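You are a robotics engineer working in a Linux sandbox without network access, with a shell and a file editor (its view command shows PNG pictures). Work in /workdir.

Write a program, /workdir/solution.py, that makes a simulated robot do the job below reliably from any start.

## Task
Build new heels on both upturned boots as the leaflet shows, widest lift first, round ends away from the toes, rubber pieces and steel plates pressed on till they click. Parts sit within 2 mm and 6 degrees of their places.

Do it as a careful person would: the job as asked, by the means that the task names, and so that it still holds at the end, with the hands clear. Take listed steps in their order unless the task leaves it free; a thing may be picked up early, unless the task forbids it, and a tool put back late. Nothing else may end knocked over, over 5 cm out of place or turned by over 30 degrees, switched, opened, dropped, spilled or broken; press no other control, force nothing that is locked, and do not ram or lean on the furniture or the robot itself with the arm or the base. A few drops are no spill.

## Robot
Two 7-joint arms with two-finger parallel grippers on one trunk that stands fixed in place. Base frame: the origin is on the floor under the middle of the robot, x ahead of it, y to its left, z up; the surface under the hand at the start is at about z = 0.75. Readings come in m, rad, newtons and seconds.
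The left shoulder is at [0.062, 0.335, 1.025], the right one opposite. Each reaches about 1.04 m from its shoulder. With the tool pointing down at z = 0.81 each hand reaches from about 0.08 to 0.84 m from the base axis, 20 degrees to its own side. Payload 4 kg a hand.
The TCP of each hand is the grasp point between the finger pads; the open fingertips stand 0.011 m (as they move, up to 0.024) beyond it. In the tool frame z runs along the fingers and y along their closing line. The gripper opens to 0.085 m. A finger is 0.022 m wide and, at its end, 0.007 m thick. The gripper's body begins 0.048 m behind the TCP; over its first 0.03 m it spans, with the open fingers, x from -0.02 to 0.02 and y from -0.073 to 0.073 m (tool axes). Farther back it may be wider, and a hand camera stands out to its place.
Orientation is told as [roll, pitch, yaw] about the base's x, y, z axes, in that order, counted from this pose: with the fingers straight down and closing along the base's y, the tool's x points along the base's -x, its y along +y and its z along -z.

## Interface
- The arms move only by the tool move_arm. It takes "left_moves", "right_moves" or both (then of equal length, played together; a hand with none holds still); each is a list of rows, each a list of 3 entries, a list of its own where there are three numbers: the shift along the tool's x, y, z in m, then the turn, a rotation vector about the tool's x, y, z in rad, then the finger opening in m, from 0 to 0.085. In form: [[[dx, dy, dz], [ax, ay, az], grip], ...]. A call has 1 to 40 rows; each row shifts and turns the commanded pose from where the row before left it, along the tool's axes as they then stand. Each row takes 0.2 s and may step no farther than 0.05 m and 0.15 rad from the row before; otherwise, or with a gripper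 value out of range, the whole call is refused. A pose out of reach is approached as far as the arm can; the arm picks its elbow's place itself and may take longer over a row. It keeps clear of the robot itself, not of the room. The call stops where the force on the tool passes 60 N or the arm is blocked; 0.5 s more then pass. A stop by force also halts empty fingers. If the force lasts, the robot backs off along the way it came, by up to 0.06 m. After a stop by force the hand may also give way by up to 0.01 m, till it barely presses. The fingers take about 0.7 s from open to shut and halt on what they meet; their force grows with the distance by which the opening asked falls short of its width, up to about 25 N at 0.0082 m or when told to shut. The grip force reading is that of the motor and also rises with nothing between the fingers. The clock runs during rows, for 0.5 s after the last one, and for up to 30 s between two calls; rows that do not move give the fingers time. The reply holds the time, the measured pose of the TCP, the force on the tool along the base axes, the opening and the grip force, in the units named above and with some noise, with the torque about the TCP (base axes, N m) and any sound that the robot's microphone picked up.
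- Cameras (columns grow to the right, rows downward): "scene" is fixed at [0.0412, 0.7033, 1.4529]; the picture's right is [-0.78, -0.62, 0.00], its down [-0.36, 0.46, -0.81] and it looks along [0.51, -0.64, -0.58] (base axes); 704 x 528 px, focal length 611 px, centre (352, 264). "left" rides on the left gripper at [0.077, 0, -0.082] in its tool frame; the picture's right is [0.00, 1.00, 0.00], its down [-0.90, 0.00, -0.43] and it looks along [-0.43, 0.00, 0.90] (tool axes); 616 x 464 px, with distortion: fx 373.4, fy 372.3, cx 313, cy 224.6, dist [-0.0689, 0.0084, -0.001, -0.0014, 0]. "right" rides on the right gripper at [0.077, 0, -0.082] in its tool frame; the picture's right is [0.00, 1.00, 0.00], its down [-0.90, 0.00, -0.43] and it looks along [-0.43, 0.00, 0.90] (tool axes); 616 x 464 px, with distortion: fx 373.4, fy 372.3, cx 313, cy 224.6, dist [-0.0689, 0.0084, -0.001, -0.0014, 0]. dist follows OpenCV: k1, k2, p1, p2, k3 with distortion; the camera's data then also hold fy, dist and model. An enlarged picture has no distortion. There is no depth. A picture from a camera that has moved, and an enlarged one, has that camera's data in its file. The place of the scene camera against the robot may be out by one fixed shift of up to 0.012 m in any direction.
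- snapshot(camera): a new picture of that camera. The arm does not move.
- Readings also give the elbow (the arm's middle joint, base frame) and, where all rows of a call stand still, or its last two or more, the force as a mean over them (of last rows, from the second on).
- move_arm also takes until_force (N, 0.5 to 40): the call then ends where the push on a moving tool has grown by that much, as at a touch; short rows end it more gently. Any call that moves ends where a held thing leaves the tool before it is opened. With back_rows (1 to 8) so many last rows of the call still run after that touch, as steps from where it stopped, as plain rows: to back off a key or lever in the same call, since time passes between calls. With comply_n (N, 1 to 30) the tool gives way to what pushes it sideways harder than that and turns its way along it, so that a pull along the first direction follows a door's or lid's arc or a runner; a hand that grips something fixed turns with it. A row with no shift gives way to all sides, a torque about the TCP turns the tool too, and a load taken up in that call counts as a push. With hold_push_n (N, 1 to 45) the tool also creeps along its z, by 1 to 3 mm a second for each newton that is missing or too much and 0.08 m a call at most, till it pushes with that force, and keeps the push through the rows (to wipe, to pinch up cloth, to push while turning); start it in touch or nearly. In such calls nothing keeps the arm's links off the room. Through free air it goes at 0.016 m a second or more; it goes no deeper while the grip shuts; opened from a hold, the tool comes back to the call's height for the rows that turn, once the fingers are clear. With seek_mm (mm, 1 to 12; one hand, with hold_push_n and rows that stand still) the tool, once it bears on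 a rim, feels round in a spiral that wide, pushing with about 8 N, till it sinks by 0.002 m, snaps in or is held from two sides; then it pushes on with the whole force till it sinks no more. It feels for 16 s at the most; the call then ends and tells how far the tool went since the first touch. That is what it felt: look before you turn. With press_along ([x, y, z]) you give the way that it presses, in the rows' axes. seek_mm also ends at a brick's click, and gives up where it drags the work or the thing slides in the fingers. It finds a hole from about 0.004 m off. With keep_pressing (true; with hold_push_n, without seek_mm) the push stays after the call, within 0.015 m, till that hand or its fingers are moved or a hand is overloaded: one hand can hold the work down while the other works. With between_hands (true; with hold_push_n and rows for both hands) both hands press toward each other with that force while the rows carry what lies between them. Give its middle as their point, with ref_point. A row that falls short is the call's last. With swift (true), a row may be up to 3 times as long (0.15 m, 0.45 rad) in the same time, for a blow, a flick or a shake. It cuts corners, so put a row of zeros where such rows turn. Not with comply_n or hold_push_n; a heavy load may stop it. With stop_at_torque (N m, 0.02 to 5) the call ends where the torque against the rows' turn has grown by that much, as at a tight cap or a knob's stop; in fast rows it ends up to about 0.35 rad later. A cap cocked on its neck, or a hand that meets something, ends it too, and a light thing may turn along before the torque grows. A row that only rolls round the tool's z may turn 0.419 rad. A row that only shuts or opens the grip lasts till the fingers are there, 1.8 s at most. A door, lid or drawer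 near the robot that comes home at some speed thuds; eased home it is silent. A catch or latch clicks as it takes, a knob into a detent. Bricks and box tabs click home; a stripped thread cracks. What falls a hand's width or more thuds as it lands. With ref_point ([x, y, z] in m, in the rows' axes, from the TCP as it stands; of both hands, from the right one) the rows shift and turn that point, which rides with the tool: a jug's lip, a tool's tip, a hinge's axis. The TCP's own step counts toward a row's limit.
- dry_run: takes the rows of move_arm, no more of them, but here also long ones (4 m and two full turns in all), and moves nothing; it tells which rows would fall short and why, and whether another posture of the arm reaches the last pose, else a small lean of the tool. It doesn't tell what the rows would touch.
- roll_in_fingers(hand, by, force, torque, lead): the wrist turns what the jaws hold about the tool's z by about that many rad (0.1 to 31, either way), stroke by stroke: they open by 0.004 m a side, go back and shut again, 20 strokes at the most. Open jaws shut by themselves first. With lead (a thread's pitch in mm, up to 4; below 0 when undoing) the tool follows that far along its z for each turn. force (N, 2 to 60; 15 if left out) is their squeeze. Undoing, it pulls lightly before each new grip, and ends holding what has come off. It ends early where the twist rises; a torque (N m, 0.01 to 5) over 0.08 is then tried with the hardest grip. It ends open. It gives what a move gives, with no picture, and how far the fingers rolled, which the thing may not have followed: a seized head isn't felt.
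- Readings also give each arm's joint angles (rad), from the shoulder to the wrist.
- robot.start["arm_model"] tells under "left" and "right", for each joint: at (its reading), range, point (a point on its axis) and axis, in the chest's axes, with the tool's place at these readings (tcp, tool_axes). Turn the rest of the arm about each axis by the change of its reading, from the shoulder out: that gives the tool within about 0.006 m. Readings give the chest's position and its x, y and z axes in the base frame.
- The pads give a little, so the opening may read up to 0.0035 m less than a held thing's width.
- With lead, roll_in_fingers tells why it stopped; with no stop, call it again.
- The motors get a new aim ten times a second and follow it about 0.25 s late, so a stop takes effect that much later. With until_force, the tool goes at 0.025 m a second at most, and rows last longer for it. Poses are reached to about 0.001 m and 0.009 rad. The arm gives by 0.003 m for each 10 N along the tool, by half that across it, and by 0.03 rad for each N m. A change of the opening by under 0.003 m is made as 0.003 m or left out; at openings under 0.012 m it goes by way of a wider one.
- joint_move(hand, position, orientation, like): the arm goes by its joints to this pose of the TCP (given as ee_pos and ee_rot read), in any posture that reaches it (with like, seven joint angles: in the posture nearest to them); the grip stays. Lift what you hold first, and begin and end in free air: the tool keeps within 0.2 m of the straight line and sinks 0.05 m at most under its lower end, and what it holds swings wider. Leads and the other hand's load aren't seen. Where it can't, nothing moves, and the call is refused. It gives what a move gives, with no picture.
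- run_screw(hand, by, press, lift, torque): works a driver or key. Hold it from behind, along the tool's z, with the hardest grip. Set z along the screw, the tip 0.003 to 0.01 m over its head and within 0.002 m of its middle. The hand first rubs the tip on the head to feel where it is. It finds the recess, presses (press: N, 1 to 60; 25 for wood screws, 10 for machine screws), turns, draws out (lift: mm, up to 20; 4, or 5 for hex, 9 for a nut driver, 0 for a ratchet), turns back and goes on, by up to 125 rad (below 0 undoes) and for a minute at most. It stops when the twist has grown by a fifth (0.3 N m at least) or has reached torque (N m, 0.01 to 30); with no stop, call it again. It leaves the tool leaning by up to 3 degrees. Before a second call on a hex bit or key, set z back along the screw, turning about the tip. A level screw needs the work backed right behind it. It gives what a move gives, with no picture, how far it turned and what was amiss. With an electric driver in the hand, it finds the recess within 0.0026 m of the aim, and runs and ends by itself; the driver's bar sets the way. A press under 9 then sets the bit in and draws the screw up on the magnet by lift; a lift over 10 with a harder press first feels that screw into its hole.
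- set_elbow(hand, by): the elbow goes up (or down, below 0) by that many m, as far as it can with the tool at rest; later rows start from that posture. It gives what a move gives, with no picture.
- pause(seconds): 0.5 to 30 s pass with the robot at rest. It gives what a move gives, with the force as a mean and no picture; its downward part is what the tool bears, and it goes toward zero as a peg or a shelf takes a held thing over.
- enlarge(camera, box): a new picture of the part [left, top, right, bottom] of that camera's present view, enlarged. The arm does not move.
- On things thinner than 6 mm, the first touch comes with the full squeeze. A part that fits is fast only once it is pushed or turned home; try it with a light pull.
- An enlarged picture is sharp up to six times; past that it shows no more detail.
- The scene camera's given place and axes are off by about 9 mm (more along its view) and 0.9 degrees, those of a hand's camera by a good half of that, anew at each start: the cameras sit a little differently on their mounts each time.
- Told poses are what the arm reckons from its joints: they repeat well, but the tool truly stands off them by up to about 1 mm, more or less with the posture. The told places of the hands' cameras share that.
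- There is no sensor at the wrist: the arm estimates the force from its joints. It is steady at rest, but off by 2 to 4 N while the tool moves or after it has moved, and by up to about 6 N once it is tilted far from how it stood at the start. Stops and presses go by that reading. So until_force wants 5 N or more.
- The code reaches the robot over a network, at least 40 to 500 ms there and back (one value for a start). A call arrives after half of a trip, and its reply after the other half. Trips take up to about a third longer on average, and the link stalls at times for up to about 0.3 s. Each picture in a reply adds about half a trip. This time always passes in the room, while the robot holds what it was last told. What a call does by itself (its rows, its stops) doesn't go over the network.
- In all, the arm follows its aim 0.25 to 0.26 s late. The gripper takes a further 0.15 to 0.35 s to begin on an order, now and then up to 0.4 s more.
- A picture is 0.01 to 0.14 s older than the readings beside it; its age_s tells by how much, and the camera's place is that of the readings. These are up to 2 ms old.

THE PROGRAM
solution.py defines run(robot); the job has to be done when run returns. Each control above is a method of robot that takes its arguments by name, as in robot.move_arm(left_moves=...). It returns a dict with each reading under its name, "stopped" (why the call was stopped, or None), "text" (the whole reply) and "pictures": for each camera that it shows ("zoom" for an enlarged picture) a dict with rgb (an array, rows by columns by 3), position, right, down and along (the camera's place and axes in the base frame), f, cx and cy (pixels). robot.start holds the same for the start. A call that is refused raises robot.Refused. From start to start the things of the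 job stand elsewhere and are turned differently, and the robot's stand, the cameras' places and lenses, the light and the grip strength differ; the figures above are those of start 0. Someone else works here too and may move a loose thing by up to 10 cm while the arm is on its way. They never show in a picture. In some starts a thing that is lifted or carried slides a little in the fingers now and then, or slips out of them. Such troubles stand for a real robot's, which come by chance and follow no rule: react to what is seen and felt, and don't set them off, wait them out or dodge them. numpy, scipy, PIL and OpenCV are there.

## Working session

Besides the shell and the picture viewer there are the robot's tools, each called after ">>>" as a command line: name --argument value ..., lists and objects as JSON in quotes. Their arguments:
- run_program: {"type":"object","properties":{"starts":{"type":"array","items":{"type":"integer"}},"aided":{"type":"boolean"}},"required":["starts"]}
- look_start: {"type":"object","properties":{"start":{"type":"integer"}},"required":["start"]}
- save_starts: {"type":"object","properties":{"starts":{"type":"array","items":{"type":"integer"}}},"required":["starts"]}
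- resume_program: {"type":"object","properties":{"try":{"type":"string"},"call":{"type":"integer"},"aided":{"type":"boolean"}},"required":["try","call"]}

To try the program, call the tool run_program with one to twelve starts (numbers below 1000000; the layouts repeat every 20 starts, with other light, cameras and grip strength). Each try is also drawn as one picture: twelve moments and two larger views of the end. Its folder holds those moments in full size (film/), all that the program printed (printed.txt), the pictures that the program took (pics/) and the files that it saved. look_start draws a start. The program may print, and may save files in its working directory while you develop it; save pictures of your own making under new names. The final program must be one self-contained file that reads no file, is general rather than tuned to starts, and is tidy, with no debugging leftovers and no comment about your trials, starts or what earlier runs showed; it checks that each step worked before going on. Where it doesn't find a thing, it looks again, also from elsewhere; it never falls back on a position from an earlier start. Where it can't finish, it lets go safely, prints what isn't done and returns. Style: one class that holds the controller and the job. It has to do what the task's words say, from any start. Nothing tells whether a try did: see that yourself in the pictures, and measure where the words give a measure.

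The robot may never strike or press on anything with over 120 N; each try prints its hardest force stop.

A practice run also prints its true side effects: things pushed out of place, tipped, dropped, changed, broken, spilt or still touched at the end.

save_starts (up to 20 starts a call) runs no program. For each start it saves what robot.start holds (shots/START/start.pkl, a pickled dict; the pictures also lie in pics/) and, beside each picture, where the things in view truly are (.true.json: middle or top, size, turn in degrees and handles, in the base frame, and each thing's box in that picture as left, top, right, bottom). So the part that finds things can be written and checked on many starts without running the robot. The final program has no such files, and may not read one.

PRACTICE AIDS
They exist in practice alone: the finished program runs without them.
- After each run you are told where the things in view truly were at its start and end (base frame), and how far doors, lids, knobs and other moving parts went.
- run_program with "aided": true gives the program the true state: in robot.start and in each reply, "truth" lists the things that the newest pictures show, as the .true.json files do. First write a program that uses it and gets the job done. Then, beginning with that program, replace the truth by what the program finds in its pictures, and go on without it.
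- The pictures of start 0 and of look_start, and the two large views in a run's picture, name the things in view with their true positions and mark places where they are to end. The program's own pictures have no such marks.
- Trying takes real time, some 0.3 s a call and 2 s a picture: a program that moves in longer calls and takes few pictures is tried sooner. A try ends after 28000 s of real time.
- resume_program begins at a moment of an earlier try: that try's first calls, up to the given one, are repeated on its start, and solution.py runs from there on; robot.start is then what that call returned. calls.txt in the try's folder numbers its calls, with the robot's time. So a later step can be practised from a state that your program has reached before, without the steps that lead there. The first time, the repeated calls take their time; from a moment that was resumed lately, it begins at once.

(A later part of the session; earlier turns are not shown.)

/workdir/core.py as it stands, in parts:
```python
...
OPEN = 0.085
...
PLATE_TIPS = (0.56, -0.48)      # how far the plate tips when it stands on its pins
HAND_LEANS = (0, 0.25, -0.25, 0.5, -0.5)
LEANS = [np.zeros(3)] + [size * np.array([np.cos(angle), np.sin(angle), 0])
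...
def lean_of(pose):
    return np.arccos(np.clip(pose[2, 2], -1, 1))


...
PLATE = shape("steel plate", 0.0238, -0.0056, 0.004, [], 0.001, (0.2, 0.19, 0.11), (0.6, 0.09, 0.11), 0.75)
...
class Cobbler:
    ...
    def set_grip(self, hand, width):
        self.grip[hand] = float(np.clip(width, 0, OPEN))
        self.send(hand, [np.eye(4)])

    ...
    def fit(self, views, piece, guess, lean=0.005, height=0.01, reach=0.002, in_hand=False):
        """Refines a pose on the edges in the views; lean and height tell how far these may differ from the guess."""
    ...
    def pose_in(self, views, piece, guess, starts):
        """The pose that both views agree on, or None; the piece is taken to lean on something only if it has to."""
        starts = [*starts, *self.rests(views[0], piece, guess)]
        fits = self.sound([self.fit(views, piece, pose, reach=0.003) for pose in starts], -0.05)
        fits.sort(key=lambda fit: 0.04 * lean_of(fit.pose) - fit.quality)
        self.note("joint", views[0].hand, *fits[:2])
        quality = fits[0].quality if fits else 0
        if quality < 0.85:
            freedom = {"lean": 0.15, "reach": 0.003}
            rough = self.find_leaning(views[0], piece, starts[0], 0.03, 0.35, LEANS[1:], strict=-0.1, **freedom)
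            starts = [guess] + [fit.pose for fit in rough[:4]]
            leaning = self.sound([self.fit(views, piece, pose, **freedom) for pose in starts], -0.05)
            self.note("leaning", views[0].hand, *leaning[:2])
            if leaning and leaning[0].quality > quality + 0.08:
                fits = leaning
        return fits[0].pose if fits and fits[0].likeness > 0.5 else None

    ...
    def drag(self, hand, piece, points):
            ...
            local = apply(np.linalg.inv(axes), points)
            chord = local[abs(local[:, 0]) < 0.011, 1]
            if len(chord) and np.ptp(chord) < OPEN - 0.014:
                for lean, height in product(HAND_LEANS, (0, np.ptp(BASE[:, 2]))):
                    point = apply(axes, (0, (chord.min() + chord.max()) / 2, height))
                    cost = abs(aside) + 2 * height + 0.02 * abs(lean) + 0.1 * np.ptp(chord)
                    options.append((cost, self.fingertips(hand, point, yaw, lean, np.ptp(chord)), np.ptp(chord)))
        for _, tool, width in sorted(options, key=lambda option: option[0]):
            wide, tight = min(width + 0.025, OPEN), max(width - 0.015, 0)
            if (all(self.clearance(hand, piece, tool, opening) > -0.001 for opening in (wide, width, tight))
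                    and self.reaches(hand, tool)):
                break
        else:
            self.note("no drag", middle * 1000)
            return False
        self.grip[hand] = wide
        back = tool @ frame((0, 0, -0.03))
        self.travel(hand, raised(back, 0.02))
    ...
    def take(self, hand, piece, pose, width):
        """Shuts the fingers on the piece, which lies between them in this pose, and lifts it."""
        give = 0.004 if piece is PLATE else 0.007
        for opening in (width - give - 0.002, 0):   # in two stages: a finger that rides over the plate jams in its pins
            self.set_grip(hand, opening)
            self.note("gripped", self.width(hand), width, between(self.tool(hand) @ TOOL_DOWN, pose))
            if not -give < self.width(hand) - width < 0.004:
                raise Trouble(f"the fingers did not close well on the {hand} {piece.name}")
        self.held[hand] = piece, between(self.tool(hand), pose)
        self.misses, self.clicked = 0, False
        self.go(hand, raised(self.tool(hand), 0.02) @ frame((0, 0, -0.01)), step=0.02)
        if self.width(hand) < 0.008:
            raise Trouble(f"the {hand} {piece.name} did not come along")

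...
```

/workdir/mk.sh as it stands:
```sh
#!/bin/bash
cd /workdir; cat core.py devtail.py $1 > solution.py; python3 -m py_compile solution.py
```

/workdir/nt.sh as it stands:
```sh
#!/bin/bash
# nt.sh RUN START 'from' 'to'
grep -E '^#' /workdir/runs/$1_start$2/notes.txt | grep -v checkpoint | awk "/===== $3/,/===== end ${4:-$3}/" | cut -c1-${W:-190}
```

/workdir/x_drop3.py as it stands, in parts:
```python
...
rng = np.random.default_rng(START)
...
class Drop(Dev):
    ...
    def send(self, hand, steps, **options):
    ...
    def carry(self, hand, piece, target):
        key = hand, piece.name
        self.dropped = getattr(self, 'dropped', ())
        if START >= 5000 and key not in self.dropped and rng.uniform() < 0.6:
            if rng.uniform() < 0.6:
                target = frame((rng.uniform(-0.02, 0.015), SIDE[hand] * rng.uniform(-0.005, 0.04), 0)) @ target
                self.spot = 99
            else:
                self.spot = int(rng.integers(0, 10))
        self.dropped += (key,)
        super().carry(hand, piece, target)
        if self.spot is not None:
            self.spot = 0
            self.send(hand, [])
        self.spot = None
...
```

```bash
cd /workdir && grep -h -E "calibrated" runs/021*/notes.txt | cut -c1-150; grep -E "below|lowered|sought" runs/021_start5307/notes.txt | cut -c1-190
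```

```text
#17 calibrated left [-1.17 -2.20 3.14 -4.30 7.33 -2.27] 20 0.4594
#33 calibrated right [-5.41 3.32 -9.95 2.73 7.02 -9.21] 20 0.3075
#26 calibrated left [-2.14 -0.85 -6.20 -6.25 -1.45 -7.09] 20 0.4344
#42 calibrated right [-4.01 -1.16 -5.99 -2.12 6.92 1.99] 20 0.3933
#17 calibrated left [4.86 -0.53 -5.51 -17.74 -6.66 0.36] 20 0.3905
#33 calibrated right [-4.81 -5.89 -3.04 -5.78 12.55 -11.28] 19 0.4689
#21 calibrated left [-3.95 1.93 3.55 3.32 8.53 -12.25] 20 0.5329
#37 calibrated right [9.75 3.00 -1.41 -9.93 -5.77 22.00] 20 0.6248
#21 calibrated left [-0.96 5.94 1.45 -7.63 7.59 -10.89] 20 0.2878
#37 calibrated right [-0.95 -0.28 -6.41 -14.41 -6.26 22.77] 18 0.4008
#17 calibrated left [-2.05 1.87 0.73 -7.75 4.76 -10.86] 20 0.4016
#33 calibrated right [3.49 -0.47 -5.92 -9.23 -14.58 7.22] 20 0.2608
#17 calibrated left [-0.87 -0.24 -11.08 -9.39 6.62 0.62] 18 0.4060
#33 calibrated right [4.40 6.30 -4.24 -3.95 1.66 8.32] 18 0.3599
#23 calibrated left [-0.97 -5.21 -8.90 1.70 6.65 -20.94] 19 0.4902
#39 calibrated right [2.76 3.66 3.73 5.19 -5.15 6.37] 19 0.3208
#58 below left heel seat q1.00 s1.00 c0.96 <417.4 79.7 923.6 | -0.0 -0.0 0.8> <2.5 0.8 1.7 | -0.0 -0.0 0.6>
#69 lowered <-0.4 -0.2 3.5 | 0.2 0.4 -0.3> [-0.40 2.50 1.00] False
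#100 below right heel seat q1.00 s1.00 c0.98 <418.1 -50.4 925.0 | 0.0 -0.0 -1.3> <1.6 -4.3 2.7 | 0.0 -0.0 -1.9>
#107 lowered <0.0 -0.8 23.4 | 0.1 0.0 0.2> [-0.10 0.50 1.00] False
#108 sought <-0.9 1.8 2.4 | -1.6 -0.5 0.1> stopped in row 3 (right hand): it sank and bears again, or is held from two sides; the commanded pose is now the measured one False
#139 below left wide lift q0.74 s1.00 c0.97 <417.5 80.1 929.7 | 0.0 -0.1 -0.4> <0.2 0.4 6.1 | 0.0 -0.1 -1.3>
#144 lowered <-0.5 -0.2 6.9 | -0.2 0.1 -0.2> [0.30 1.70 0.60] False
#227 below right wide lift q0.79 s1.00 c0.99 <417.8 -50.1 930.7 | 0.0 -0.0 -1.5> <-0.3 0.3 5.7 | 0.0 -0.0 -0.2>
#234 lowered <-0.4 -0.3 17.5 | 0.2 -0.4 0.2> [0.70 0.80 1.90] False
#235 sought <-1.7 0.9 2.4 | 0.3 -0.1 0.2> stopped in row 3 (right hand): it sank and bears again, or is held from two sides; the commanded pose is now the measured one False
#265 below left medium lift q0.94 s1.00 c0.94 <417.5 79.9 935.9 | 0.0 0.0 0.3> <0.1 0.2 12.2 | 0.0 0.0 -0.5>
#271 lowered <-0.5 -0.6 7.2 | 0.1 -0.2 0.0> [-0.10 2.50 2.60] False
#350 below right medium lift q0.92 s1.00 c0.95 <418.1 -50.3 937.1 | 0.0 -0.1 -1.5> <-0.1 0.1 12.2 | 0.0 -0.1 -0.3>
#361 lowered <-0.6 1.0 3.5 | -0.0 -0.1 -0.2> [0.20 2.20 2.40] False
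#392 below left narrow lift q0.77 s0.86 c0.99 <417.4 79.5 941.5 | 0.0 -0.0 0.2> <0.1 -0.2 17.9 | 0.0 -0.0 -0.6>
#399 lowered <-0.5 -0.1 1.5 | -0.1 -0.1 0.2> [1.00 2.50 0.50] False
#430 below right narrow lift q0.87 s1.00 c0.99 <417.9 -50.4 943.1 | -0.0 -0.0 -0.5> <-0.2 0.0 18.1 | -0.0 -0.0 0.7>
#437 lowered <-0.3 -0.1 5.3 | 0.3 0.2 0.2> [2.00 0.80 1.50] False
#438 sought <-1.1 1.6 -0.4 | -0.1 -0.1 0.6> stopped in row 3 (right hand): it sank and bears again, or is held from two sides; the commanded pose is now the measured one True
#469 below left rubber piece q0.95 s1.00 c0.93 <415.3 79.5 949.9 | 0.1 -0.1 0.7> <-2.1 -0.2 26.3 | 0.1 -0.1 -0.1>
#480 lowered <-0.5 -0.4 1.6 | 0.0 0.1 0.3> [-0.30 1.10 2.70] False
#511 below right rubber piece q0.80 s0.99 c0.98 <414.2 -48.5 951.5 | -0.0 -0.1 -0.2> <-4.0 1.8 26.5 | -0.0 -0.1 1.1>
#522 lowered <0.5 0.5 4.9 | 0.2 -0.2 0.1> [-0.10 -0.60 1.50] False
#523 sought <-0.4 0.9 0.8 | 0.7 -0.2 -0.2> stopped in row 3 (right hand): it sank and bears again, or is held from two sides; the commanded pose is now the measured one False
```

```bash
cd /workdir && python3 - <<'E'
s=open('core.py').read()
a="wide, tight = min(width + 0.025, OPEN), max(width - 0.015, 0)\n"
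assert a in s
s=s.replace(a,"wide, tight = min(width + 0.025, OPEN), max(width - 0.015, PLATE_GRIP if piece is PLATE else 0)\n")
a="HAND_LEANS = "
s=s.replace(a,"PLATE_GRIP = 0.012              # fingers that shut farther have the plate by its faces and jam between its pins\n"+a,1)
a="0.04 * lean_of(fit.pose) - fit.quality"
assert a in s
s=s.replace(a,"0.1 * lean_of(fit.pose) - fit.quality")
a="""        for opening in (width - give - 0.002, 0):   # in two stages: a finger that rides over the plate jams in its pins
"""
assert a in s
s=s.replace(a,"""        for opening in (max(width - give - 0.002, PLATE_GRIP), 0):
""")
open('core.py','w').write(s)
s=open('x_drop3.py').read()
s=s.replace("self.send(hand, [])","self.send(hand, [np.eye(4)])")
s=s.replace("rng.uniform() < 0.6:\n            if rng.uniform() < 0.6:","rng.uniform() < 0.45:\n            if rng.uniform() < 0.65:")
open('x_drop3.py','w').write(s)
E
grep -n "PLATE_GRIP" core.py; grep -n "uniform() <" x_drop3.py; ./mk.sh x_drop3.py
```

```text
33:PLATE_GRIP = 0.012              # fingers that shut farther have the plate by its faces and jam between its pins
956:            wide, tight = min(width + 0.025, OPEN), max(width - 0.015, PLATE_GRIP if piece is PLATE else 0)
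1042:        for opening in (max(width - give - 0.002, PLATE_GRIP), 0):
37:        if START >= 5000 and key not in self.dropped and rng.uniform() < 0.45:
38:            if rng.uniform() < 0.65:
```

>>> run_program --starts '[5401,5404,5406,5408,5410,5412,5413,5416,5418,5419]' --aided true

```text
start 5401: the program ran to its end; ended at 1775 s after 922 calls; force stops 0; side effects: none; picture: runs/022_start5401/film.png
truly, at the start (base frame, m): wide heel lift middle [0.448, 0.2, 0.772], turned -84.0 degrees; medium heel lift middle [0.449, 0.295, 0.772], turned -90.0 degrees; narrow heel lift middle [0.55, 0.2, 0.772], turned -96.0 degrees; wide heel lift middle [0.448, -0.17, 0.772], turned -96.0 degrees; medium heel lift middle [0.449, -0.265, 0.772], turned -90.0 degrees; narrow heel lift middle [0.549, -0.17, 0.772], turned -84.0 degrees; rubber top piece middle [0.55, 0.295, 0.773], turned -90.0 degrees; steel heel plate middle [0.646, 0.247, 0.768], turned -90.0 degrees; rubber top piece middle [0.55, -0.265, 0.773], turned -90.0 degrees; steel heel plate middle [0.646, -0.217, 0.768], turned -90.0 degrees; boot last stand middle [0.662, 0.015, 0.853], turned -90.0 degrees
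truly, at the end (base frame, m): wide heel lift middle [0.569, 0.077, 0.926], turned 90.0 degrees; medium heel lift middle [0.57, 0.077, 0.932], turned -90.0 degrees; narrow heel lift middle [0.57, 0.077, 0.938], turned 90.0 degrees; wide heel lift middle [0.569, -0.047, 0.926], turned -91.0 degrees; medium heel lift middle [0.569, -0.047, 0.932], turned -90.0 degrees; narrow heel lift middle [0.57, -0.047, 0.938], turned -90.0 degrees; rubber top piece middle [0.57, 0.077, 0.945], turned -90.0 degrees; steel heel plate middle [0.551, 0.077, 0.949], turned -91.0 degrees; rubber top piece middle [0.57, -0.047, 0.945], turned -90.0 degrees; steel heel plate middle [0.551, -0.047, 0.949], turned -91.0 degrees; yellow duster middle [0.499, 0.479, 0.767], its own corners [[0.406, 0.513, 0.751], [0.409, 0.43, 0.759], [0.59, 0.477, 0.751], [0.509, 0.584, 0.751]], 28% lying open; beige rag middle [0.542, -0.469, 0.767], its own corners [[0.553, -0.475, 0.753], [0.625, -0.516, 0.753], [0.474, -0.572, 0.757], [0.47, -0.429, 0.753]], 38% lying open; black-bristled shoe brush middle [0.681, -0.431, 0.768], turned -108.0 degrees; boot last stand middle [0.662, 0.015, 0.853], turned -90.0 degrees; canvas white lid middle [0.7, 0.51, 0.764], turned -105.0 degrees; heeling board middle [0.595, 0.015, 0.759], turned -90.0 degrees
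Trying again: dropped.
Trying again: the left wide lift lies badly in the fingers.
Trying again: dropped.
Trying again: the right medium lift lies badly in the fingers.
Trying again: dropped.
Trying again: the left hand did not reach its aim: the arm fell short.
Trying again: a piece slipped out of the fingers.
Trying again: dropped.
Trying again: dropped.
Trying again: dropped.
Both heels are built.

start 5404: the program ran to its end; ended at 1219 s after 652 calls; force stops 1, the hardest at 60 N; side effects: none; picture: runs/022_start5404/film.png
truly, at the start (base frame, m): wide heel lift middle [0.348, 0.25, 0.772], turned -84.0 degrees; medium heel lift middle [0.349, 0.345, 0.772], turned -90.0 degrees; narrow heel lift middle [0.45, 0.25, 0.772], turned -96.0 degrees; wide heel lift middle [0.348, -0.12, 0.772], turned -96.0 degrees; medium heel lift middle [0.349, -0.215, 0.772], turned -90.0 degrees; narrow heel lift middle [0.449, -0.12, 0.772], turned -84.0 degrees; rubber top piece middle [0.45, 0.345, 0.773], turned -90.0 degrees; steel heel plate middle [0.546, 0.297, 0.768], turned -90.0 degrees; rubber top piece middle [0.45, -0.215, 0.773], turned -90.0 degrees; steel heel plate middle [0.546, -0.167, 0.768], turned -90.0 degrees; boot last stand middle [0.562, 0.065, 0.853], turned -90.0 degrees
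truly, at the end (base frame, m): wide heel lift middle [0.469, 0.127, 0.926], turned -90.0 degrees; narrow heel lift middle [0.47, 0.127, 0.938], turned -90.0 degrees; wide heel lift middle [0.469, 0.004, 0.926], turned -90.0 degrees; medium heel lift middle [0.469, 0.004, 0.932], turned -90.0 degrees; narrow heel lift middle [0.47, 0.003, 0.938], turned -90.0 degrees; rubber top piece middle [0.47, 0.127, 0.945], turned -90.0 degrees; steel heel plate middle [0.451, 0.127, 0.949], turned -90.0 degrees; rubber top piece middle [0.47, 0.003, 0.945], turned -90.0 degrees; steel heel plate middle [0.451, 0.003, 0.949], turned -91.0 degrees; yellow duster middle [0.399, 0.529, 0.767], its own corners [[0.306, 0.563, 0.751], [0.309, 0.48, 0.759], [0.49, 0.527, 0.751], [0.409, 0.634, 0.751]], 28% lying open; beige rag middle [0.442, -0.419, 0.767], its own corners [[0.453, -0.425, 0.753], [0.525, -0.466, 0.753], [0.374, -0.522, 0.757], [0.37, -0.379, 0.753]], 38% lying open; black-bristled shoe brush middle [0.581, -0.381, 0.768], turned -108.0 degrees; black polish lid middle [0.61, 0.46, 0.764], turned -80.0 degrees; black polish tin middle [0.61, 0.46, 0.758], turned -80.0 degrees; boot last stand middle [0.562, 0.065, 0.853], turned -90.0 degrees; canvas white lid middle [0.6, 0.56, 0.764], turned -105.0 degrees
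Trying again: dropped.
Searching on: a piece slipped out of the fingers.
Trying again: dropped.
Trying again: dropped.
Trying again: the fingers did not close well on the right rubber piece.
Both heels are built.

start 5406: the program ran to its end; ended at 1419 s after 677 calls; force stops 0; side effects: none; picture: runs/022_start5406/film.png
truly, at the start (base frame, m): wide heel lift middle [0.448, 0.2, 0.772], turned -84.0 degrees; medium heel lift middle [0.449, 0.295, 0.772], turned -90.0 degrees; narrow heel lift middle [0.55, 0.2, 0.772], turned -96.0 degrees; wide heel lift middle [0.448, -0.17, 0.772], turned -96.0 degrees; medium heel lift middle [0.449, -0.265, 0.772], turned -90.0 degrees; narrow heel lift middle [0.55, -0.17, 0.772], turned -84.0 degrees; rubber top piece middle [0.55, 0.295, 0.773], turned -90.0 degrees; steel heel plate middle [0.646, 0.247, 0.768], turned -90.0 degrees; rubber top piece middle [0.55, -0.265, 0.773], turned -90.0 degrees; steel heel plate middle [0.646, -0.217, 0.768], turned -90.0 degrees; yellow duster middle [0.498, 0.479, 0.767], its own corners [[0.406, 0.513, 0.751], [0.408, 0.43, 0.759], [0.59, 0.477, 0.751], [0.509, 0.585, 0.751]], 28% lying open; boot last stand middle [0.662, 0.015, 0.853], turned -90.0 degrees; black polish lid middle [0.71, 0.41, 0.764], turned -80.0 degrees; black polish tin middle [0.71, 0.41, 0.758], turned -80.0 degrees; heeling board middle [0.595, 0.015, 0.759], turned -90.0 degrees
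truly, at the end (base frame, m): wide heel lift middle [0.569, 0.077, 0.926], turned -90.0 degrees; wide heel lift middle [0.569, -0.047, 0.926], turned -90.0 degrees; medium heel lift middle [0.57, -0.047, 0.932], turned -91.0 degrees; narrow heel lift middle [0.57, -0.047, 0.938], turned -91.0 degrees; rubber top piece middle [0.57, 0.077, 0.945], turned -90.0 degrees; steel heel plate middle [0.551, 0.077, 0.949], turned -90.0 degrees; rubber top piece middle [0.57, -0.047, 0.945], turned -90.0 degrees; steel heel plate middle [0.537, -0.052, 0.768], turned 12.0 degrees; boot last stand middle [0.662, 0.015, 0.853], turned -90.0 degrees; yellow duster middle [0.498, 0.479, 0.767], its own corners [[0.406, 0.513, 0.751], [0.408, 0.43, 0.759], [0.59, 0.477, 0.751], [0.509, 0.585, 0.751]], 28% lying open; black-bristled shoe brush middle [0.681, -0.43, 0.768], turned -108.0 degrees; left black boot middle [0.876, -0.447, 0.835], turned 1.0 degrees; heeling board middle [0.595, 0.015, 0.759], turned -90.0 degrees; canvas white lid middle [0.7, 0.51, 0.764], turned -105.0 degrees; beige rag middle [0.542, -0.469, 0.767], its own corners [[0.553, -0.475, 0.753], [0.625, -0.516, 0.753], [0.475, -0.571, 0.757], [0.47, -0.429, 0.753]], 38% lying open; right black boot middle [0.869, -0.553, 0.835], turned -6.0 degrees
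Trying again: dropped.
Trying again: dropped.
Searching on: a piece slipped out of the fingers.
Trying again: a piece slipped out of the fingers.
Trying again: dropped.
The right steel plate is nowhere to be seen.
Stopped: the right hand did not reach its aim: the arm fell short.
While clearing the hands: the right hand did not reach its aim: the arm fell short.
Not done on the right boot: steel plate

start 5408: the program ran to its end; ended at 1875 s after 703 calls; force stops 0; side effects: none; picture: runs/022_start5408/film.png
truly, at the start (base frame, m): wide heel lift middle [0.448, 0.2, 0.772], turned -84.0 degrees; medium heel lift middle [0.449, 0.295, 0.772], turned -90.0 degrees; narrow heel lift middle [0.55, 0.2, 0.772], turned -96.0 degrees; wide heel lift middle [0.448, -0.17, 0.772], turned -96.0 degrees; medium heel lift middle [0.449, -0.265, 0.772], turned -90.0 degrees; narrow heel lift middle [0.549, -0.17, 0.772], turned -84.0 degrees; rubber top piece middle [0.55, 0.295, 0.773], turned -90.0 degrees; steel heel plate middle [0.646, 0.247, 0.768], turned -90.0 degrees; rubber top piece middle [0.55, -0.265, 0.773], turned -90.0 degrees; steel heel plate middle [0.646, -0.217, 0.768], turned -90.0 degrees; yellow duster middle [0.499, 0.479, 0.767], its own corners [[0.406, 0.513, 0.751], [0.409, 0.43, 0.759], [0.59, 0.477, 0.751], [0.509, 0.584, 0.751]], 28% lying open; boot last stand middle [0.662, 0.015, 0.853], turned -90.0 degrees; black polish lid middle [0.71, 0.41, 0.764], turned -80.0 degrees; black polish tin middle [0.71, 0.41, 0.758], turned -80.0 degrees; heeling board middle [0.595, 0.015, 0.759], turned -90.0 degrees
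truly, at the end (base frame, m): wide heel lift middle [0.57, 0.076, 0.926], turned -90.0 degrees; medium heel lift middle [0.542, 0.079, 0.771], turned -140.0 degrees; narrow heel lift middle [0.55, 0.2, 0.772], turned -96.0 degrees; wide heel lift middle [0.57, -0.047, 0.926], turned -90.0 degrees; medium heel lift middle [0.571, -0.047, 0.932], turned -90.0 degrees; narrow heel lift middle [0.572, -0.047, 0.938], turned -90.0 degrees; rubber top piece middle [0.551, 0.295, 0.773], turned -90.0 degrees; steel heel plate middle [0.647, 0.247, 0.768], turned -90.0 degrees; rubber top piece middle [0.571, -0.047, 0.945], turned -90.0 degrees; steel heel plate middle [0.553, -0.047, 0.949], turned -91.0 degrees; yellow duster middle [0.499, 0.479, 0.767], its own corners [[0.406, 0.513, 0.751], [0.409, 0.43, 0.759], [0.59, 0.477, 0.751], [0.509, 0.584, 0.751]], 28% lying open; beige rag middle [0.542, -0.469, 0.767], its own corners [[0.553, -0.475, 0.753], [0.625, -0.516, 0.753], [0.474, -0.572, 0.757], [0.47, -0.429, 0.753]], 38% lying open; black-bristled shoe brush middle [0.681, -0.431, 0.768], turned -108.0 degrees; black polish lid middle [0.71, 0.41, 0.764], turned -80.0 degrees; boot last stand middle [0.663, 0.014, 0.853], turned -90.0 degrees; canvas white lid middle [0.7, 0.51, 0.764], turned -105.0 degrees
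Trying again: dropped.
Searching on: a piece slipped out of the fingers.
Searching on: a piece slipped out of the fingers.
Searching on: a piece slipped out of the fingers.
Searching on: a piece slipped out of the fingers.
Searching on: a piece slipped out of the fingers.
Searching on: a piece slipped out of the fingers.
Searching on: a piece slipped out of the fingers.
Searching on: a piece slipped out of the fingers.
The left medium lift is nowhere to be seen.
Trying again: dropped.
Trying again: the right narrow lift lies badly in the fingers.
Trying again: a piece slipped out of the fingers.
Trying again: dropped.
Stopped: a piece could not be fitted.
Not done on the left boot: medium lift, narrow lift, rubber piece, steel plate

start 5410: the program crashed; ended at 1243 s after 603 calls; force stops 0; side effects: none; picture: runs/022_start5410/film.png
truly, at the start (base frame, m): wide heel lift middle [0.348, 0.3, 0.772], turned -84.0 degrees; medium heel lift middle [0.349, 0.395, 0.772], turned -90.0 degrees; narrow heel lift middle [0.45, 0.3, 0.772], turned -96.0 degrees; wide heel lift middle [0.348, -0.07, 0.772], turned -96.0 degrees; medium heel lift middle [0.349, -0.165, 0.772], turned -90.0 degrees; narrow heel lift middle [0.449, -0.07, 0.772], turned -84.0 degrees; rubber top piece middle [0.45, 0.395, 0.773], turned -90.0 degrees; steel heel plate middle [0.546, 0.347, 0.768], turned -90.0 degrees; rubber top piece middle [0.45, -0.165, 0.773], turned -90.0 degrees; steel heel plate middle [0.546, -0.117, 0.768], turned -90.0 degrees; boot last stand middle [0.562, 0.115, 0.853], turned -90.0 degrees; heeling board middle [0.495, 0.115, 0.759], turned -90.0 degrees; black polish lid middle [0.61, 0.51, 0.764], turned -80.0 degrees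; black polish tin middle [0.61, 0.51, 0.758], turned -80.0 degrees; yellow duster middle [0.399, 0.579, 0.767], its own corners [[0.306, 0.613, 0.751], [0.309, 0.53, 0.759], [0.49, 0.577, 0.751], [0.409, 0.684, 0.751]], 28% lying open
truly, at the end (base frame, m): wide heel lift middle [0.468, 0.176, 0.926], turned -90.0 degrees; medium heel lift middle [0.47, 0.177, 0.932], turned 90.0 degrees; narrow heel lift middle [0.47, 0.177, 0.938], turned -90.0 degrees; wide heel lift middle [0.469, 0.053, 0.926], turned 90.0 degrees; medium heel lift middle [0.469, 0.053, 0.932], turned 90.0 degrees; narrow heel lift middle [0.47, 0.053, 0.938], turned -90.0 degrees; rubber top piece middle [0.47, 0.177, 0.945], turned -90.0 degrees; steel heel plate middle [0.463, 0.346, 0.763], turned -90.0 degrees; rubber top piece middle [0.47, 0.053, 0.945], turned -89.0 degrees; beige rag middle [0.442, -0.369, 0.767], its own corners [[0.453, -0.375, 0.753], [0.525, -0.416, 0.753], [0.374, -0.472, 0.757], [0.37, -0.329, 0.753]], 38% lying open; black-bristled shoe brush middle [0.581, -0.331, 0.768], turned -108.0 degrees; yellow duster middle [0.399, 0.579, 0.767], its own corners [[0.306, 0.613, 0.751], [0.309, 0.53, 0.759], [0.49, 0.577, 0.751], [0.409, 0.684, 0.751]], 28% lying open; boot last stand middle [0.562, 0.115, 0.853], turned -90.0 degrees; black polish lid middle [0.61, 0.51, 0.764], turned -80.0 degrees; black polish tin middle [0.61, 0.51, 0.758], turned -80.0 degrees; heeling board middle [0.495, 0.115, 0.759], turned -90.0 degrees
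Trying again: dropped.
Trying again: a piece slipped out of the fingers.
Trying again: the right wide lift lies badly in the fingers.
Trying again: dropped.
Trying again: the left medium lift lies badly in the fingers.
Trying again: dropped.
Trying again: a piece slipped out of the fingers.
Searching on: the left hand did not reach its aim: the arm fell short.
Traceback (most recent call last):
  File "solution.py", line 1451, in run
    Drop(_Log(robot)).run()
    ~~~~~~~~~~~~~~~~~~~~~^^
  File "solution.py", line 1320, in run
    self.build()
    ~~~~~~~~~~^^
  File "solution.py", line 1306, in build
    self.add_layer(hand, piece)
    ~~~~~~~~~~~~~~^^^^^^^^^^^^^
  File "solution.py", line 1438, in add_layer
    super().add_layer(hand, piece)
    ~~~~~~~~~~~~~~~~~^^^^^^^^^^^^^
  File "solution.py", line 1278, in add_layer
    pose = self.locate(hand, piece)
  File "solution.py", line 1367, in locate
    return super().locate(hand, piece, *a, **k)
           ~~~~~~~~~~~~~~^^^^^^^^^^^^^^^^^^^^^^
  File "solution.py", line 882, in locate
    pose = self.search(hand, piece, apply(last, piece.middle)[:2], yaw)
  File "solution.py", line 854, in search
    self.travel(hand, self.viewpoint(hand, (*spot, MAT_LEVEL), 0.36, yaw, 0.42))
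    ~~~~~~~~~~~^^^^^^^^^^^^^^^^^^^^^^^^^^^^^^^^^^^^^^^^^^^^^^^^^^^^^^^^^^^^^^^^^
  File "solution.py", line 307, in travel
    self.go(hand, *way)
    ~~~~~~~^^^^^^^^^^^^
  File "solution.py", line 242, in go
    stopped = self.move(hand, *targets, **options)
  File "solution.py", line 238, in move
    return self.send(hand, steps + [np.eye(4)] * rest, **options)
           ~~~~~~~~~^^^^^^^^^^^^^^^^^^^^^^^^^^^^^^^^^^^^^^^^^^^^^
  File "solution.py", line 1418, in send
    self.watch = hand, self.held[hand][0]
                       ~~~~~~~~~^^^^^^
KeyError: 'left'

start 5412: the program ran to its end; ended at 1573 s after 879 calls; force stops 0; side effects: none; picture: runs/022_start5412/film.png
truly, at the start (base frame, m): wide heel lift middle [0.448, 0.25, 0.772], turned -84.0 degrees; medium heel lift middle [0.449, 0.345, 0.772], turned -90.0 degrees; narrow heel lift middle [0.55, 0.25, 0.772], turned -96.0 degrees; wide heel lift middle [0.448, -0.12, 0.772], turned -96.0 degrees; medium heel lift middle [0.449, -0.215, 0.772], turned -90.0 degrees; narrow heel lift middle [0.549, -0.12, 0.772], turned -84.0 degrees; rubber top piece middle [0.55, 0.345, 0.773], turned -90.0 degrees; steel heel plate middle [0.646, 0.297, 0.768], turned -90.0 degrees; rubber top piece middle [0.55, -0.215, 0.773], turned -90.0 degrees; steel heel plate middle [0.646, -0.167, 0.768], turned -90.0 degrees; boot last stand middle [0.662, 0.065, 0.853], turned -90.0 degrees; heeling board middle [0.595, 0.065, 0.759], turned -90.0 degrees
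truly, at the end (base frame, m): wide heel lift middle [0.569, 0.127, 0.926], turned -90.0 degrees; medium heel lift middle [0.569, 0.127, 0.932], turned -90.0 degrees; narrow heel lift middle [0.57, 0.127, 0.938], turned 90.0 degrees; wide heel lift middle [0.568, 0.003, 0.926], turned -90.0 degrees; medium heel lift middle [0.569, 0.003, 0.932], turned -90.0 degrees; narrow heel lift middle [0.57, 0.003, 0.938], turned -90.0 degrees; rubber top piece middle [0.57, 0.127, 0.945], turned -90.0 degrees; steel heel plate middle [0.551, 0.127, 0.949], turned -90.0 degrees; rubber top piece middle [0.57, 0.003, 0.945], turned -91.0 degrees; steel heel plate middle [0.551, 0.003, 0.949], turned -91.0 degrees; yellow duster middle [0.499, 0.529, 0.767], its own corners [[0.406, 0.563, 0.751], [0.409, 0.48, 0.759], [0.59, 0.527, 0.751], [0.509, 0.634, 0.751]], 28% lying open; beige rag middle [0.542, -0.419, 0.767], its own corners [[0.553, -0.425, 0.753], [0.625, -0.466, 0.753], [0.474, -0.522, 0.757], [0.47, -0.379, 0.753]], 38% lying open; black polish lid middle [0.71, 0.46, 0.764], turned -80.0 degrees; black-bristled shoe brush middle [0.681, -0.381, 0.768], turned -108.0 degrees; black polish tin middle [0.71, 0.46, 0.758], turned -80.0 degrees; boot last stand middle [0.662, 0.065, 0.853], turned -90.0 degrees
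Trying again: dropped.
Trying again: the left wide lift lies badly in the fingers.
Trying again: dropped.
Trying again: the right wide lift lies badly in the fingers.
Trying again: dropped.
Trying again: a piece slipped out of the fingers.
Trying again: the left medium lift lies badly in the fingers.
Trying again: dropped.
Trying again: the right medium lift lies badly in the fingers.
Trying again: dropped.
Trying again: dropped.
Trying again: a piece slipped out of the fingers.
Trying again: dropped.
Trying again: a piece slipped out of the fingers.
Both heels are built.

start 5413: the program ran to its end; ended at 1117 s after 707 calls; force stops 0; side effects: none; picture: runs/022_start5413/film.png
truly, at the start (base frame, m): wide heel lift middle [0.398, 0.15, 0.772], turned -84.0 degrees; medium heel lift middle [0.399, 0.245, 0.772], turned -90.0 degrees; narrow heel lift middle [0.5, 0.15, 0.772], turned -96.0 degrees; wide heel lift middle [0.398, -0.22, 0.772], turned -96.0 degrees; medium heel lift middle [0.399, -0.315, 0.772], turned -90.0 degrees; narrow heel lift middle [0.499, -0.22, 0.772], turned -84.0 degrees; rubber top piece middle [0.5, 0.245, 0.773], turned -90.0 degrees; steel heel plate middle [0.596, 0.197, 0.768], turned -90.0 degrees; rubber top piece middle [0.5, -0.315, 0.773], turned -90.0 degrees; steel heel plate middle [0.596, -0.267, 0.768], turned -90.0 degrees; boot last stand middle [0.612, -0.035, 0.853], turned -90.0 degrees; heeling board middle [0.545, -0.035, 0.759], turned -90.0 degrees
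truly, at the end (base frame, m): wide heel lift middle [0.519, 0.027, 0.926], turned -90.0 degrees; medium heel lift middle [0.519, 0.026, 0.932], turned -90.0 degrees; wide heel lift middle [0.519, -0.097, 0.926], turned -89.0 degrees; medium heel lift middle [0.52, -0.097, 0.932], turned -89.0 degrees; narrow heel lift middle [0.52, -0.097, 0.938], turned -89.0 degrees; rubber top piece middle [0.52, 0.027, 0.945], turned -91.0 degrees; steel heel plate middle [0.501, 0.027, 0.949], turned -91.0 degrees; rubber top piece middle [0.52, -0.097, 0.945], turned -90.0 degrees; steel heel plate middle [0.514, -0.107, 0.771], turned -66.0 degrees; yellow duster middle [0.449, 0.429, 0.766], its own corners [[0.355, 0.463, 0.751], [0.358, 0.38, 0.759], [0.54, 0.426, 0.751], [0.459, 0.534, 0.751]], 29% lying open; beige rag middle [0.492, -0.519, 0.767], its own corners [[0.503, -0.525, 0.753], [0.575, -0.566, 0.753], [0.424, -0.622, 0.757], [0.42, -0.479, 0.753]], 38% lying open; black-bristled shoe brush middle [0.631, -0.481, 0.768], turned -108.0 degrees; black polish lid middle [0.66, 0.36, 0.764], turned -80.0 degrees; boot last stand middle [0.612, -0.035, 0.853], turned -90.0 degrees; heeling board middle [0.545, -0.035, 0.759], turned -90.0 degrees; brown polish lid middle [0.75, 0.42, 0.764], turned -60.0 degrees
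Trying again: dropped.
Trying again: the left narrow lift lies badly in the fingers.
Trying again: dropped.
Trying again: dropped.
Trying again: dropped.
The right steel plate is nowhere to be seen.
Stopped: a piece could not be fitted.
Not done on the right boot: steel plate

start 5416: the program ran to its end; ended at 906 s after 501 calls; force stops 0; side effects: none; picture: runs/022_start5416/film.png
truly, at the start (base frame, m): wide heel lift middle [0.348, 0.15, 0.772], turned -84.0 degrees; medium heel lift middle [0.349, 0.245, 0.772], turned -90.0 degrees; narrow heel lift middle [0.45, 0.15, 0.772], turned -96.0 degrees; wide heel lift middle [0.348, -0.22, 0.772], turned -96.0 degrees; medium heel lift middle [0.349, -0.315, 0.772], turned -90.0 degrees; narrow heel lift middle [0.45, -0.22, 0.772], turned -84.0 degrees; rubber top piece middle [0.45, 0.245, 0.773], turned -90.0 degrees; steel heel plate middle [0.546, 0.197, 0.768], turned -90.0 degrees; rubber top piece middle [0.45, -0.315, 0.773], turned -90.0 degrees; steel heel plate middle [0.546, -0.267, 0.768], turned -90.0 degrees; boot last stand middle [0.562, -0.035, 0.853], turned -90.0 degrees; heeling board middle [0.495, -0.035, 0.759], turned -90.0 degrees
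truly, at the end (base frame, m): wide heel lift middle [0.469, 0.027, 0.926], turned -90.0 degrees; narrow heel lift middle [0.47, 0.027, 0.938], turned -90.0 degrees; wide heel lift middle [0.469, -0.097, 0.926], turned -90.0 degrees; medium heel lift middle [0.469, -0.097, 0.932], turned -90.0 degrees; narrow heel lift middle [0.47, -0.097, 0.938], turned -90.0 degrees; rubber top piece middle [0.47, 0.027, 0.945], turned -90.0 degrees; steel heel plate middle [0.451, 0.027, 0.949], turned -90.0 degrees; rubber top piece middle [0.47, -0.097, 0.945], turned -90.0 degrees; steel heel plate middle [0.451, -0.097, 0.949], turned -90.0 degrees; yellow duster middle [0.398, 0.429, 0.767], its own corners [[0.306, 0.463, 0.751], [0.308, 0.38, 0.759], [0.49, 0.427, 0.751], [0.409, 0.535, 0.751]], 28% lying open; beige rag middle [0.442, -0.519, 0.767], its own corners [[0.453, -0.525, 0.753], [0.525, -0.566, 0.753], [0.375, -0.621, 0.757], [0.37, -0.479, 0.753]], 38% lying open; black-bristled shoe brush middle [0.581, -0.48, 0.768], turned -108.0 degrees; black polish lid middle [0.61, 0.36, 0.764], turned -80.0 degrees; boot last stand middle [0.562, -0.035, 0.853], turned -90.0 degrees; canvas white lid middle [0.6, 0.46, 0.764], turned -105.0 degrees; heeling board middle [0.495, -0.035, 0.759], turned -90.0 degrees
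Trying again: dropped.
Both heels are built.

start 5418: the program ran to its end; ended at 1963 s after 886 calls; force stops 0; side effects: none; picture: runs/022_start5418/film.png
truly, at the start (base frame, m): wide heel lift middle [0.348, 0.2, 0.772], turned -84.0 degrees; medium heel lift middle [0.349, 0.295, 0.772], turned -90.0 degrees; narrow heel lift middle [0.45, 0.2, 0.772], turned -96.0 degrees; wide heel lift middle [0.348, -0.17, 0.772], turned -96.0 degrees; medium heel lift middle [0.349, -0.265, 0.772], turned -90.0 degrees; narrow heel lift middle [0.449, -0.17, 0.772], turned -84.0 degrees; rubber top piece middle [0.45, 0.295, 0.773], turned -90.0 degrees; steel heel plate middle [0.546, 0.247, 0.768], turned -90.0 degrees; rubber top piece middle [0.45, -0.265, 0.773], turned -90.0 degrees; steel heel plate middle [0.546, -0.217, 0.768], turned -90.0 degrees; boot last stand middle [0.562, 0.015, 0.853], turned -90.0 degrees; heeling board middle [0.495, 0.015, 0.759], turned -90.0 degrees
truly, at the end (base frame, m): wide heel lift middle [0.469, 0.077, 0.926], turned -90.0 degrees; wide heel lift middle [0.469, -0.047, 0.926], turned -90.0 degrees; medium heel lift middle [0.469, -0.047, 0.932], turned 90.0 degrees; narrow heel lift middle [0.47, -0.047, 0.938], turned 90.0 degrees; rubber top piece middle [0.47, 0.077, 0.945], turned -90.0 degrees; steel heel plate middle [0.451, 0.077, 0.949], turned -90.0 degrees; rubber top piece middle [0.47, -0.047, 0.945], turned -89.0 degrees; steel heel plate middle [0.451, -0.047, 0.949], turned -89.0 degrees; yellow duster middle [0.399, 0.479, 0.767], its own corners [[0.306, 0.513, 0.751], [0.309, 0.43, 0.759], [0.49, 0.477, 0.751], [0.409, 0.584, 0.751]], 28% lying open; beige rag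 middle [0.442, -0.469, 0.767], its own corners [[0.453, -0.475, 0.753], [0.525, -0.516, 0.753], [0.374, -0.572, 0.757], [0.37, -0.429, 0.753]], 38% lying open; black-bristled shoe brush middle [0.581, -0.431, 0.768], turned -108.0 degrees; black polish lid middle [0.61, 0.41, 0.764], turned -80.0 degrees; boot last stand middle [0.562, 0.015, 0.853], turned -90.0 degrees; canvas white lid middle [0.6, 0.51, 0.764], turned -105.0 degrees; heeling board middle [0.495, 0.015, 0.759], turned -90.0 degrees; brown polish lid middle [0.7, 0.47, 0.764], turned -60.0 degrees
Trying again: dropped.
Trying again: dropped.
Trying again: the right wide lift lies badly in the fingers.
Trying again: dropped.
Trying again: the left medium lift lies badly in the fingers.
Trying again: dropped.
Trying again: the right medium lift lies badly in the fingers.
Trying again: dropped.
Trying again: dropped.
Trying again: dropped.
Trying again: dropped.
Trying again: something is in the way of the fingers at the right steel plate.
Trying again: something is in the way of the fingers at the right steel plate.
Trying again: something is in the way of the fingers at the right steel plate.
Trying again: the right steel plate had to be brought into the open.
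Both heels are built.

start 5419: the program ran to its end; ended at 1180 s after 673 calls; force stops 0; side effects: none; picture: runs/022_start5419/film.png
truly, at the start (base frame, m): wide heel lift middle [0.348, 0.2, 0.772], turned -84.0 degrees; medium heel lift middle [0.349, 0.295, 0.772], turned -90.0 degrees; narrow heel lift middle [0.45, 0.2, 0.772], turned -96.0 degrees; wide heel lift middle [0.348, -0.17, 0.772], turned -96.0 degrees; medium heel lift middle [0.349, -0.265, 0.772], turned -90.0 degrees; narrow heel lift middle [0.449, -0.17, 0.772], turned -84.0 degrees; rubber top piece middle [0.45, 0.295, 0.773], turned -90.0 degrees; steel heel plate middle [0.546, 0.247, 0.768], turned -90.0 degrees; rubber top piece middle [0.45, -0.265, 0.773], turned -90.0 degrees; steel heel plate middle [0.546, -0.217, 0.768], turned -90.0 degrees; boot last stand middle [0.562, 0.015, 0.853], turned -90.0 degrees; heeling board middle [0.495, 0.015, 0.759], turned -90.0 degrees
truly, at the end (base frame, m): wide heel lift middle [0.468, 0.076, 0.926], turned 90.0 degrees; medium heel lift middle [0.469, 0.077, 0.932], turned -90.0 degrees; narrow heel lift middle [0.47, 0.076, 0.938], turned -90.0 degrees; wide heel lift middle [0.469, -0.047, 0.926], turned -90.0 degrees; medium heel lift middle [0.469, -0.047, 0.932], turned -90.0 degrees; narrow heel lift middle [0.47, -0.047, 0.938], turned -90.0 degrees; rubber top piece middle [0.47, 0.077, 0.945], turned -90.0 degrees; steel heel plate middle [0.451, 0.077, 0.949], turned -90.0 degrees; rubber top piece middle [0.47, -0.047, 0.945], turned -90.0 degrees; steel heel plate middle [0.451, -0.047, 0.949], turned -89.0 degrees; yellow duster middle [0.399, 0.479, 0.767], its own corners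 [[0.306, 0.513, 0.751], [0.309, 0.43, 0.759], [0.49, 0.477, 0.751], [0.409, 0.584, 0.751]], 28% lying open; beige rag middle [0.442, -0.469, 0.767], its own corners [[0.453, -0.475, 0.753], [0.525, -0.516, 0.753], [0.374, -0.572, 0.757], [0.37, -0.429, 0.753]], 38% lying open; black-bristled shoe brush middle [0.581, -0.431, 0.768], turned -108.0 degrees; black polish lid middle [0.61, 0.41, 0.764], turned -80.0 degrees; black polish tin middle [0.61, 0.41, 0.758], turned -80.0 degrees; boot last stand middle [0.562, 0.015, 0.853], turned -90.0 degrees
Trying again: dropped.
Trying again: the left wide lift lies badly in the fingers.
Trying again: dropped.
Trying again: dropped.
Trying again: dropped.
Trying again: a piece slipped out of the fingers.
Both heels are built.
```

```bash
cd /workdir; W=210 ./nt.sh 022 5408 'left medium' | head -48
```

```text
#114 ===== left medium lift
#114 grasp -0.0020 <456.6 295.0 784.4 | 0.0 0.0 -179.6>
#118 measured left medium lift q1.00 s1.00 c0.97 <446.8 295.2 775.0 | 0.0 0.0 0.3>
#118 located <-119.9 218.3 -160.5 | 0.0 0.0 0.1>
#118 grasp -0.0020 <457.7 295.3 784.4 | 0.0 0.0 -179.7>
#121 before grip medium lift q1.00 s1.00 c0.90 <447.0 294.8 775.3 | 0.0 0.2 0.2> <-0.2 -0.4 0.0 | 0.0 0.0 -0.0>
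#122 gripped 0.0562 0.0560 <11.3 0.1 -9.7 | 0.1 -0.1 -179.9>
#123 gripped 0.0562 0.0560 <11.3 0.1 -9.7 | 0.1 -0.1 -179.9>
#126 held left medium lift q0.92 s1.00 c0.83 <446.5 295.0 805.1 | 0.7 0.2 0.3> <11.1 0.2 -9.3 | 0.8 0.1 -179.8> 0.0046
#126 tread -0.0053138733
#129 DROPPED at row 0 1 <-38.1 19.2 69.7 | 179.0 -0.2 0.0>
#130 TROUBLE dropped
#136    TRUTH left medium lift ([-39.0, 22.0, 11.0], -146, 169)
#136 search left [513.14 102.95 765.00] medium lift q0.80 s1.00 c0.93 <529.9 97.8 771.3 | -3.4 4.9 123.8> medium lift q0.79 s1.00 c0.93 <529.4 97.4 771.8 | -9.9 4.0 123.1>
#136 no grasp 0
#141 drag [513.14 102.95 765.00] <504.5 102.2 779.6 | 0.0 -14.3 0.0> <-1.3 -0.7 -3.9 | -0.1 -0.1 -0.4> 0.0510 0.0360
#146    TRUTH left medium lift ([-21.0, 20.0, 14.0], -153, 171)
#146 search left [521.37 104.84 765.00] medium lift q0.71 s1.00 c0.78 <547.7 95.6 775.3 | 4.3 -3.1 117.4> medium lift q0.70 s1.00 c0.78 <547.5 95.5 776.1 | -0.2 1.7 117.5>
#146 no grasp 0
#151 drag [521.37 104.84 765.00] <503.8 108.2 783.1 | 0.0 -14.3 0.0> <-0.2 -0.1 -1.8 | -0.1 -0.2 -0.3> 0.0150 0.0000
#156    TRUTH left medium lift ([-6.0, 39.0, 13.0], -126, 171)
#156 search left [559.47 139.73 765.00] medium lift q0.74 s1.00 c0.88 <563.6 115.9 776.9 | 11.0 2.6 144.8> medium lift q0.77 s1.00 c0.88 <563.3 115.9 774.5 | 7.1 5.2 144.8>
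#156 no grasp 0
#159 search left [559.51 132.81 765.00] medium lift q0.82 s1.00 c0.85 <563.7 115.0 776.0 | 2.0 1.7 144.1> medium lift q0.82 s1.00 c0.85 <563.7 115.0 776.0 | 2.2 1.8 144.1>
#159 no grasp 0
#164 drag [559.51 132.81 765.00] <559.6 149.9 781.4 | 0.0 -14.3 -90.0> <5.3 1.7 -4.4 | 0.1 0.7 -0.1> 0.0390 0.0288
#165 SEARCH TROUBLE a piece slipped out of the fingers
#168    TRUTH left medium lift ([-8.0, 38.0, 13.0], -123, 172)
#168 search left [556.74 132.50 765.00] medium lift q0.83 s1.00 c0.91 <561.4 114.0 774.8 | -0.9 -6.0 146.8> medium lift q0.81 s1.00 c0.91 <561.3 114.1 775.3 | 3.1 1.1 147.2>
#168 no grasp 0
#173 drag [556.74 132.50 765.00] <555.9 149.6 781.6 | 0.0 -14.3 -90.0> <1.4 -0.8 -3.7 | -0.0 0.2 -0.1> 0.0375 0.0227
#178    TRUTH left medium lift ([-15.0, 31.0, 14.0], -140, 173)
#178 search left [549.73 129.86 765.00] medium lift q0.76 s1.00 c0.86 <553.9 106.7 777.0 | -1.0 5.5 130.5> medium lift q0.72 s1.00 c0.86 <554.1 106.7 774.5 | 2.8 2.2 130.7>
#178 no grasp 0
#183 drag [549.73 129.86 765.00] <551.4 149.1 783.6 | 0.0 -28.6 -90.0> <-0.7 1.8 -1.6 | 0.1 -0.2 0.0> 0.0285 0.0137
#188    TRUTH left medium lift ([-24.0, 16.0, 13.0], -158, 173)
#188 search left [548.42 123.89 765.00] medium lift q0.69 s1.00 c0.86 <544.5 91.2 772.0 | 1.2 3.6 112.4> medium lift q0.70 s1.00 c0.86 <544.5 91.2 772.4 | 1.0 3.7 112.4>
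#188 no grasp 0
#193 drag [548.42 123.89 765.00] <554.4 141.4 791.1 | 0.0 -14.3 -90.0> <-0.3 2.3 -3.5 | -0.6 -0.2 0.0> 0.0075 0.0000
#198    TRUTH left medium lift ([-29.0, 16.0, 11.0], -163, 179)
#198 search left [544.63 122.94 765.00] medium lift q0.70 s1.00 c0.74 <539.2 90.2 773.2 | 3.4 -1.4 107.6> medium lift q0.69 s1.00 c0.74 <539.2 90.2 773.5 | 3.2 -1.4 107.6>
#198 no grasp 0
#203 drag [544.63 122.94 765.00] <553.7 140.4 790.8 | 0.0 -14.3 -90.0> <-0.2 1.2 -3.6 | -0.2 -0.0 0.2> 0.0000 0.0000
#208    TRUTH left medium lift ([-30.0, 15.0, 11.0], -164, 180)
#208 search left medium lift q0.68 s1.00 c0.77 <538.0 89.5 773.3 | 2.9 -2.0 106.5>
#208 no grasp 0
#211 search left [509.81 102.30 765.00] medium lift q0.66 s1.00 c0.89 <537.9 89.3 773.6 | 1.4 -2.9 106.7> medium lift q0.66 s1.00 c0.89 <537.9 89.3 773.8 | 1.4 -2.9 106.7>
#211 no grasp 0
```

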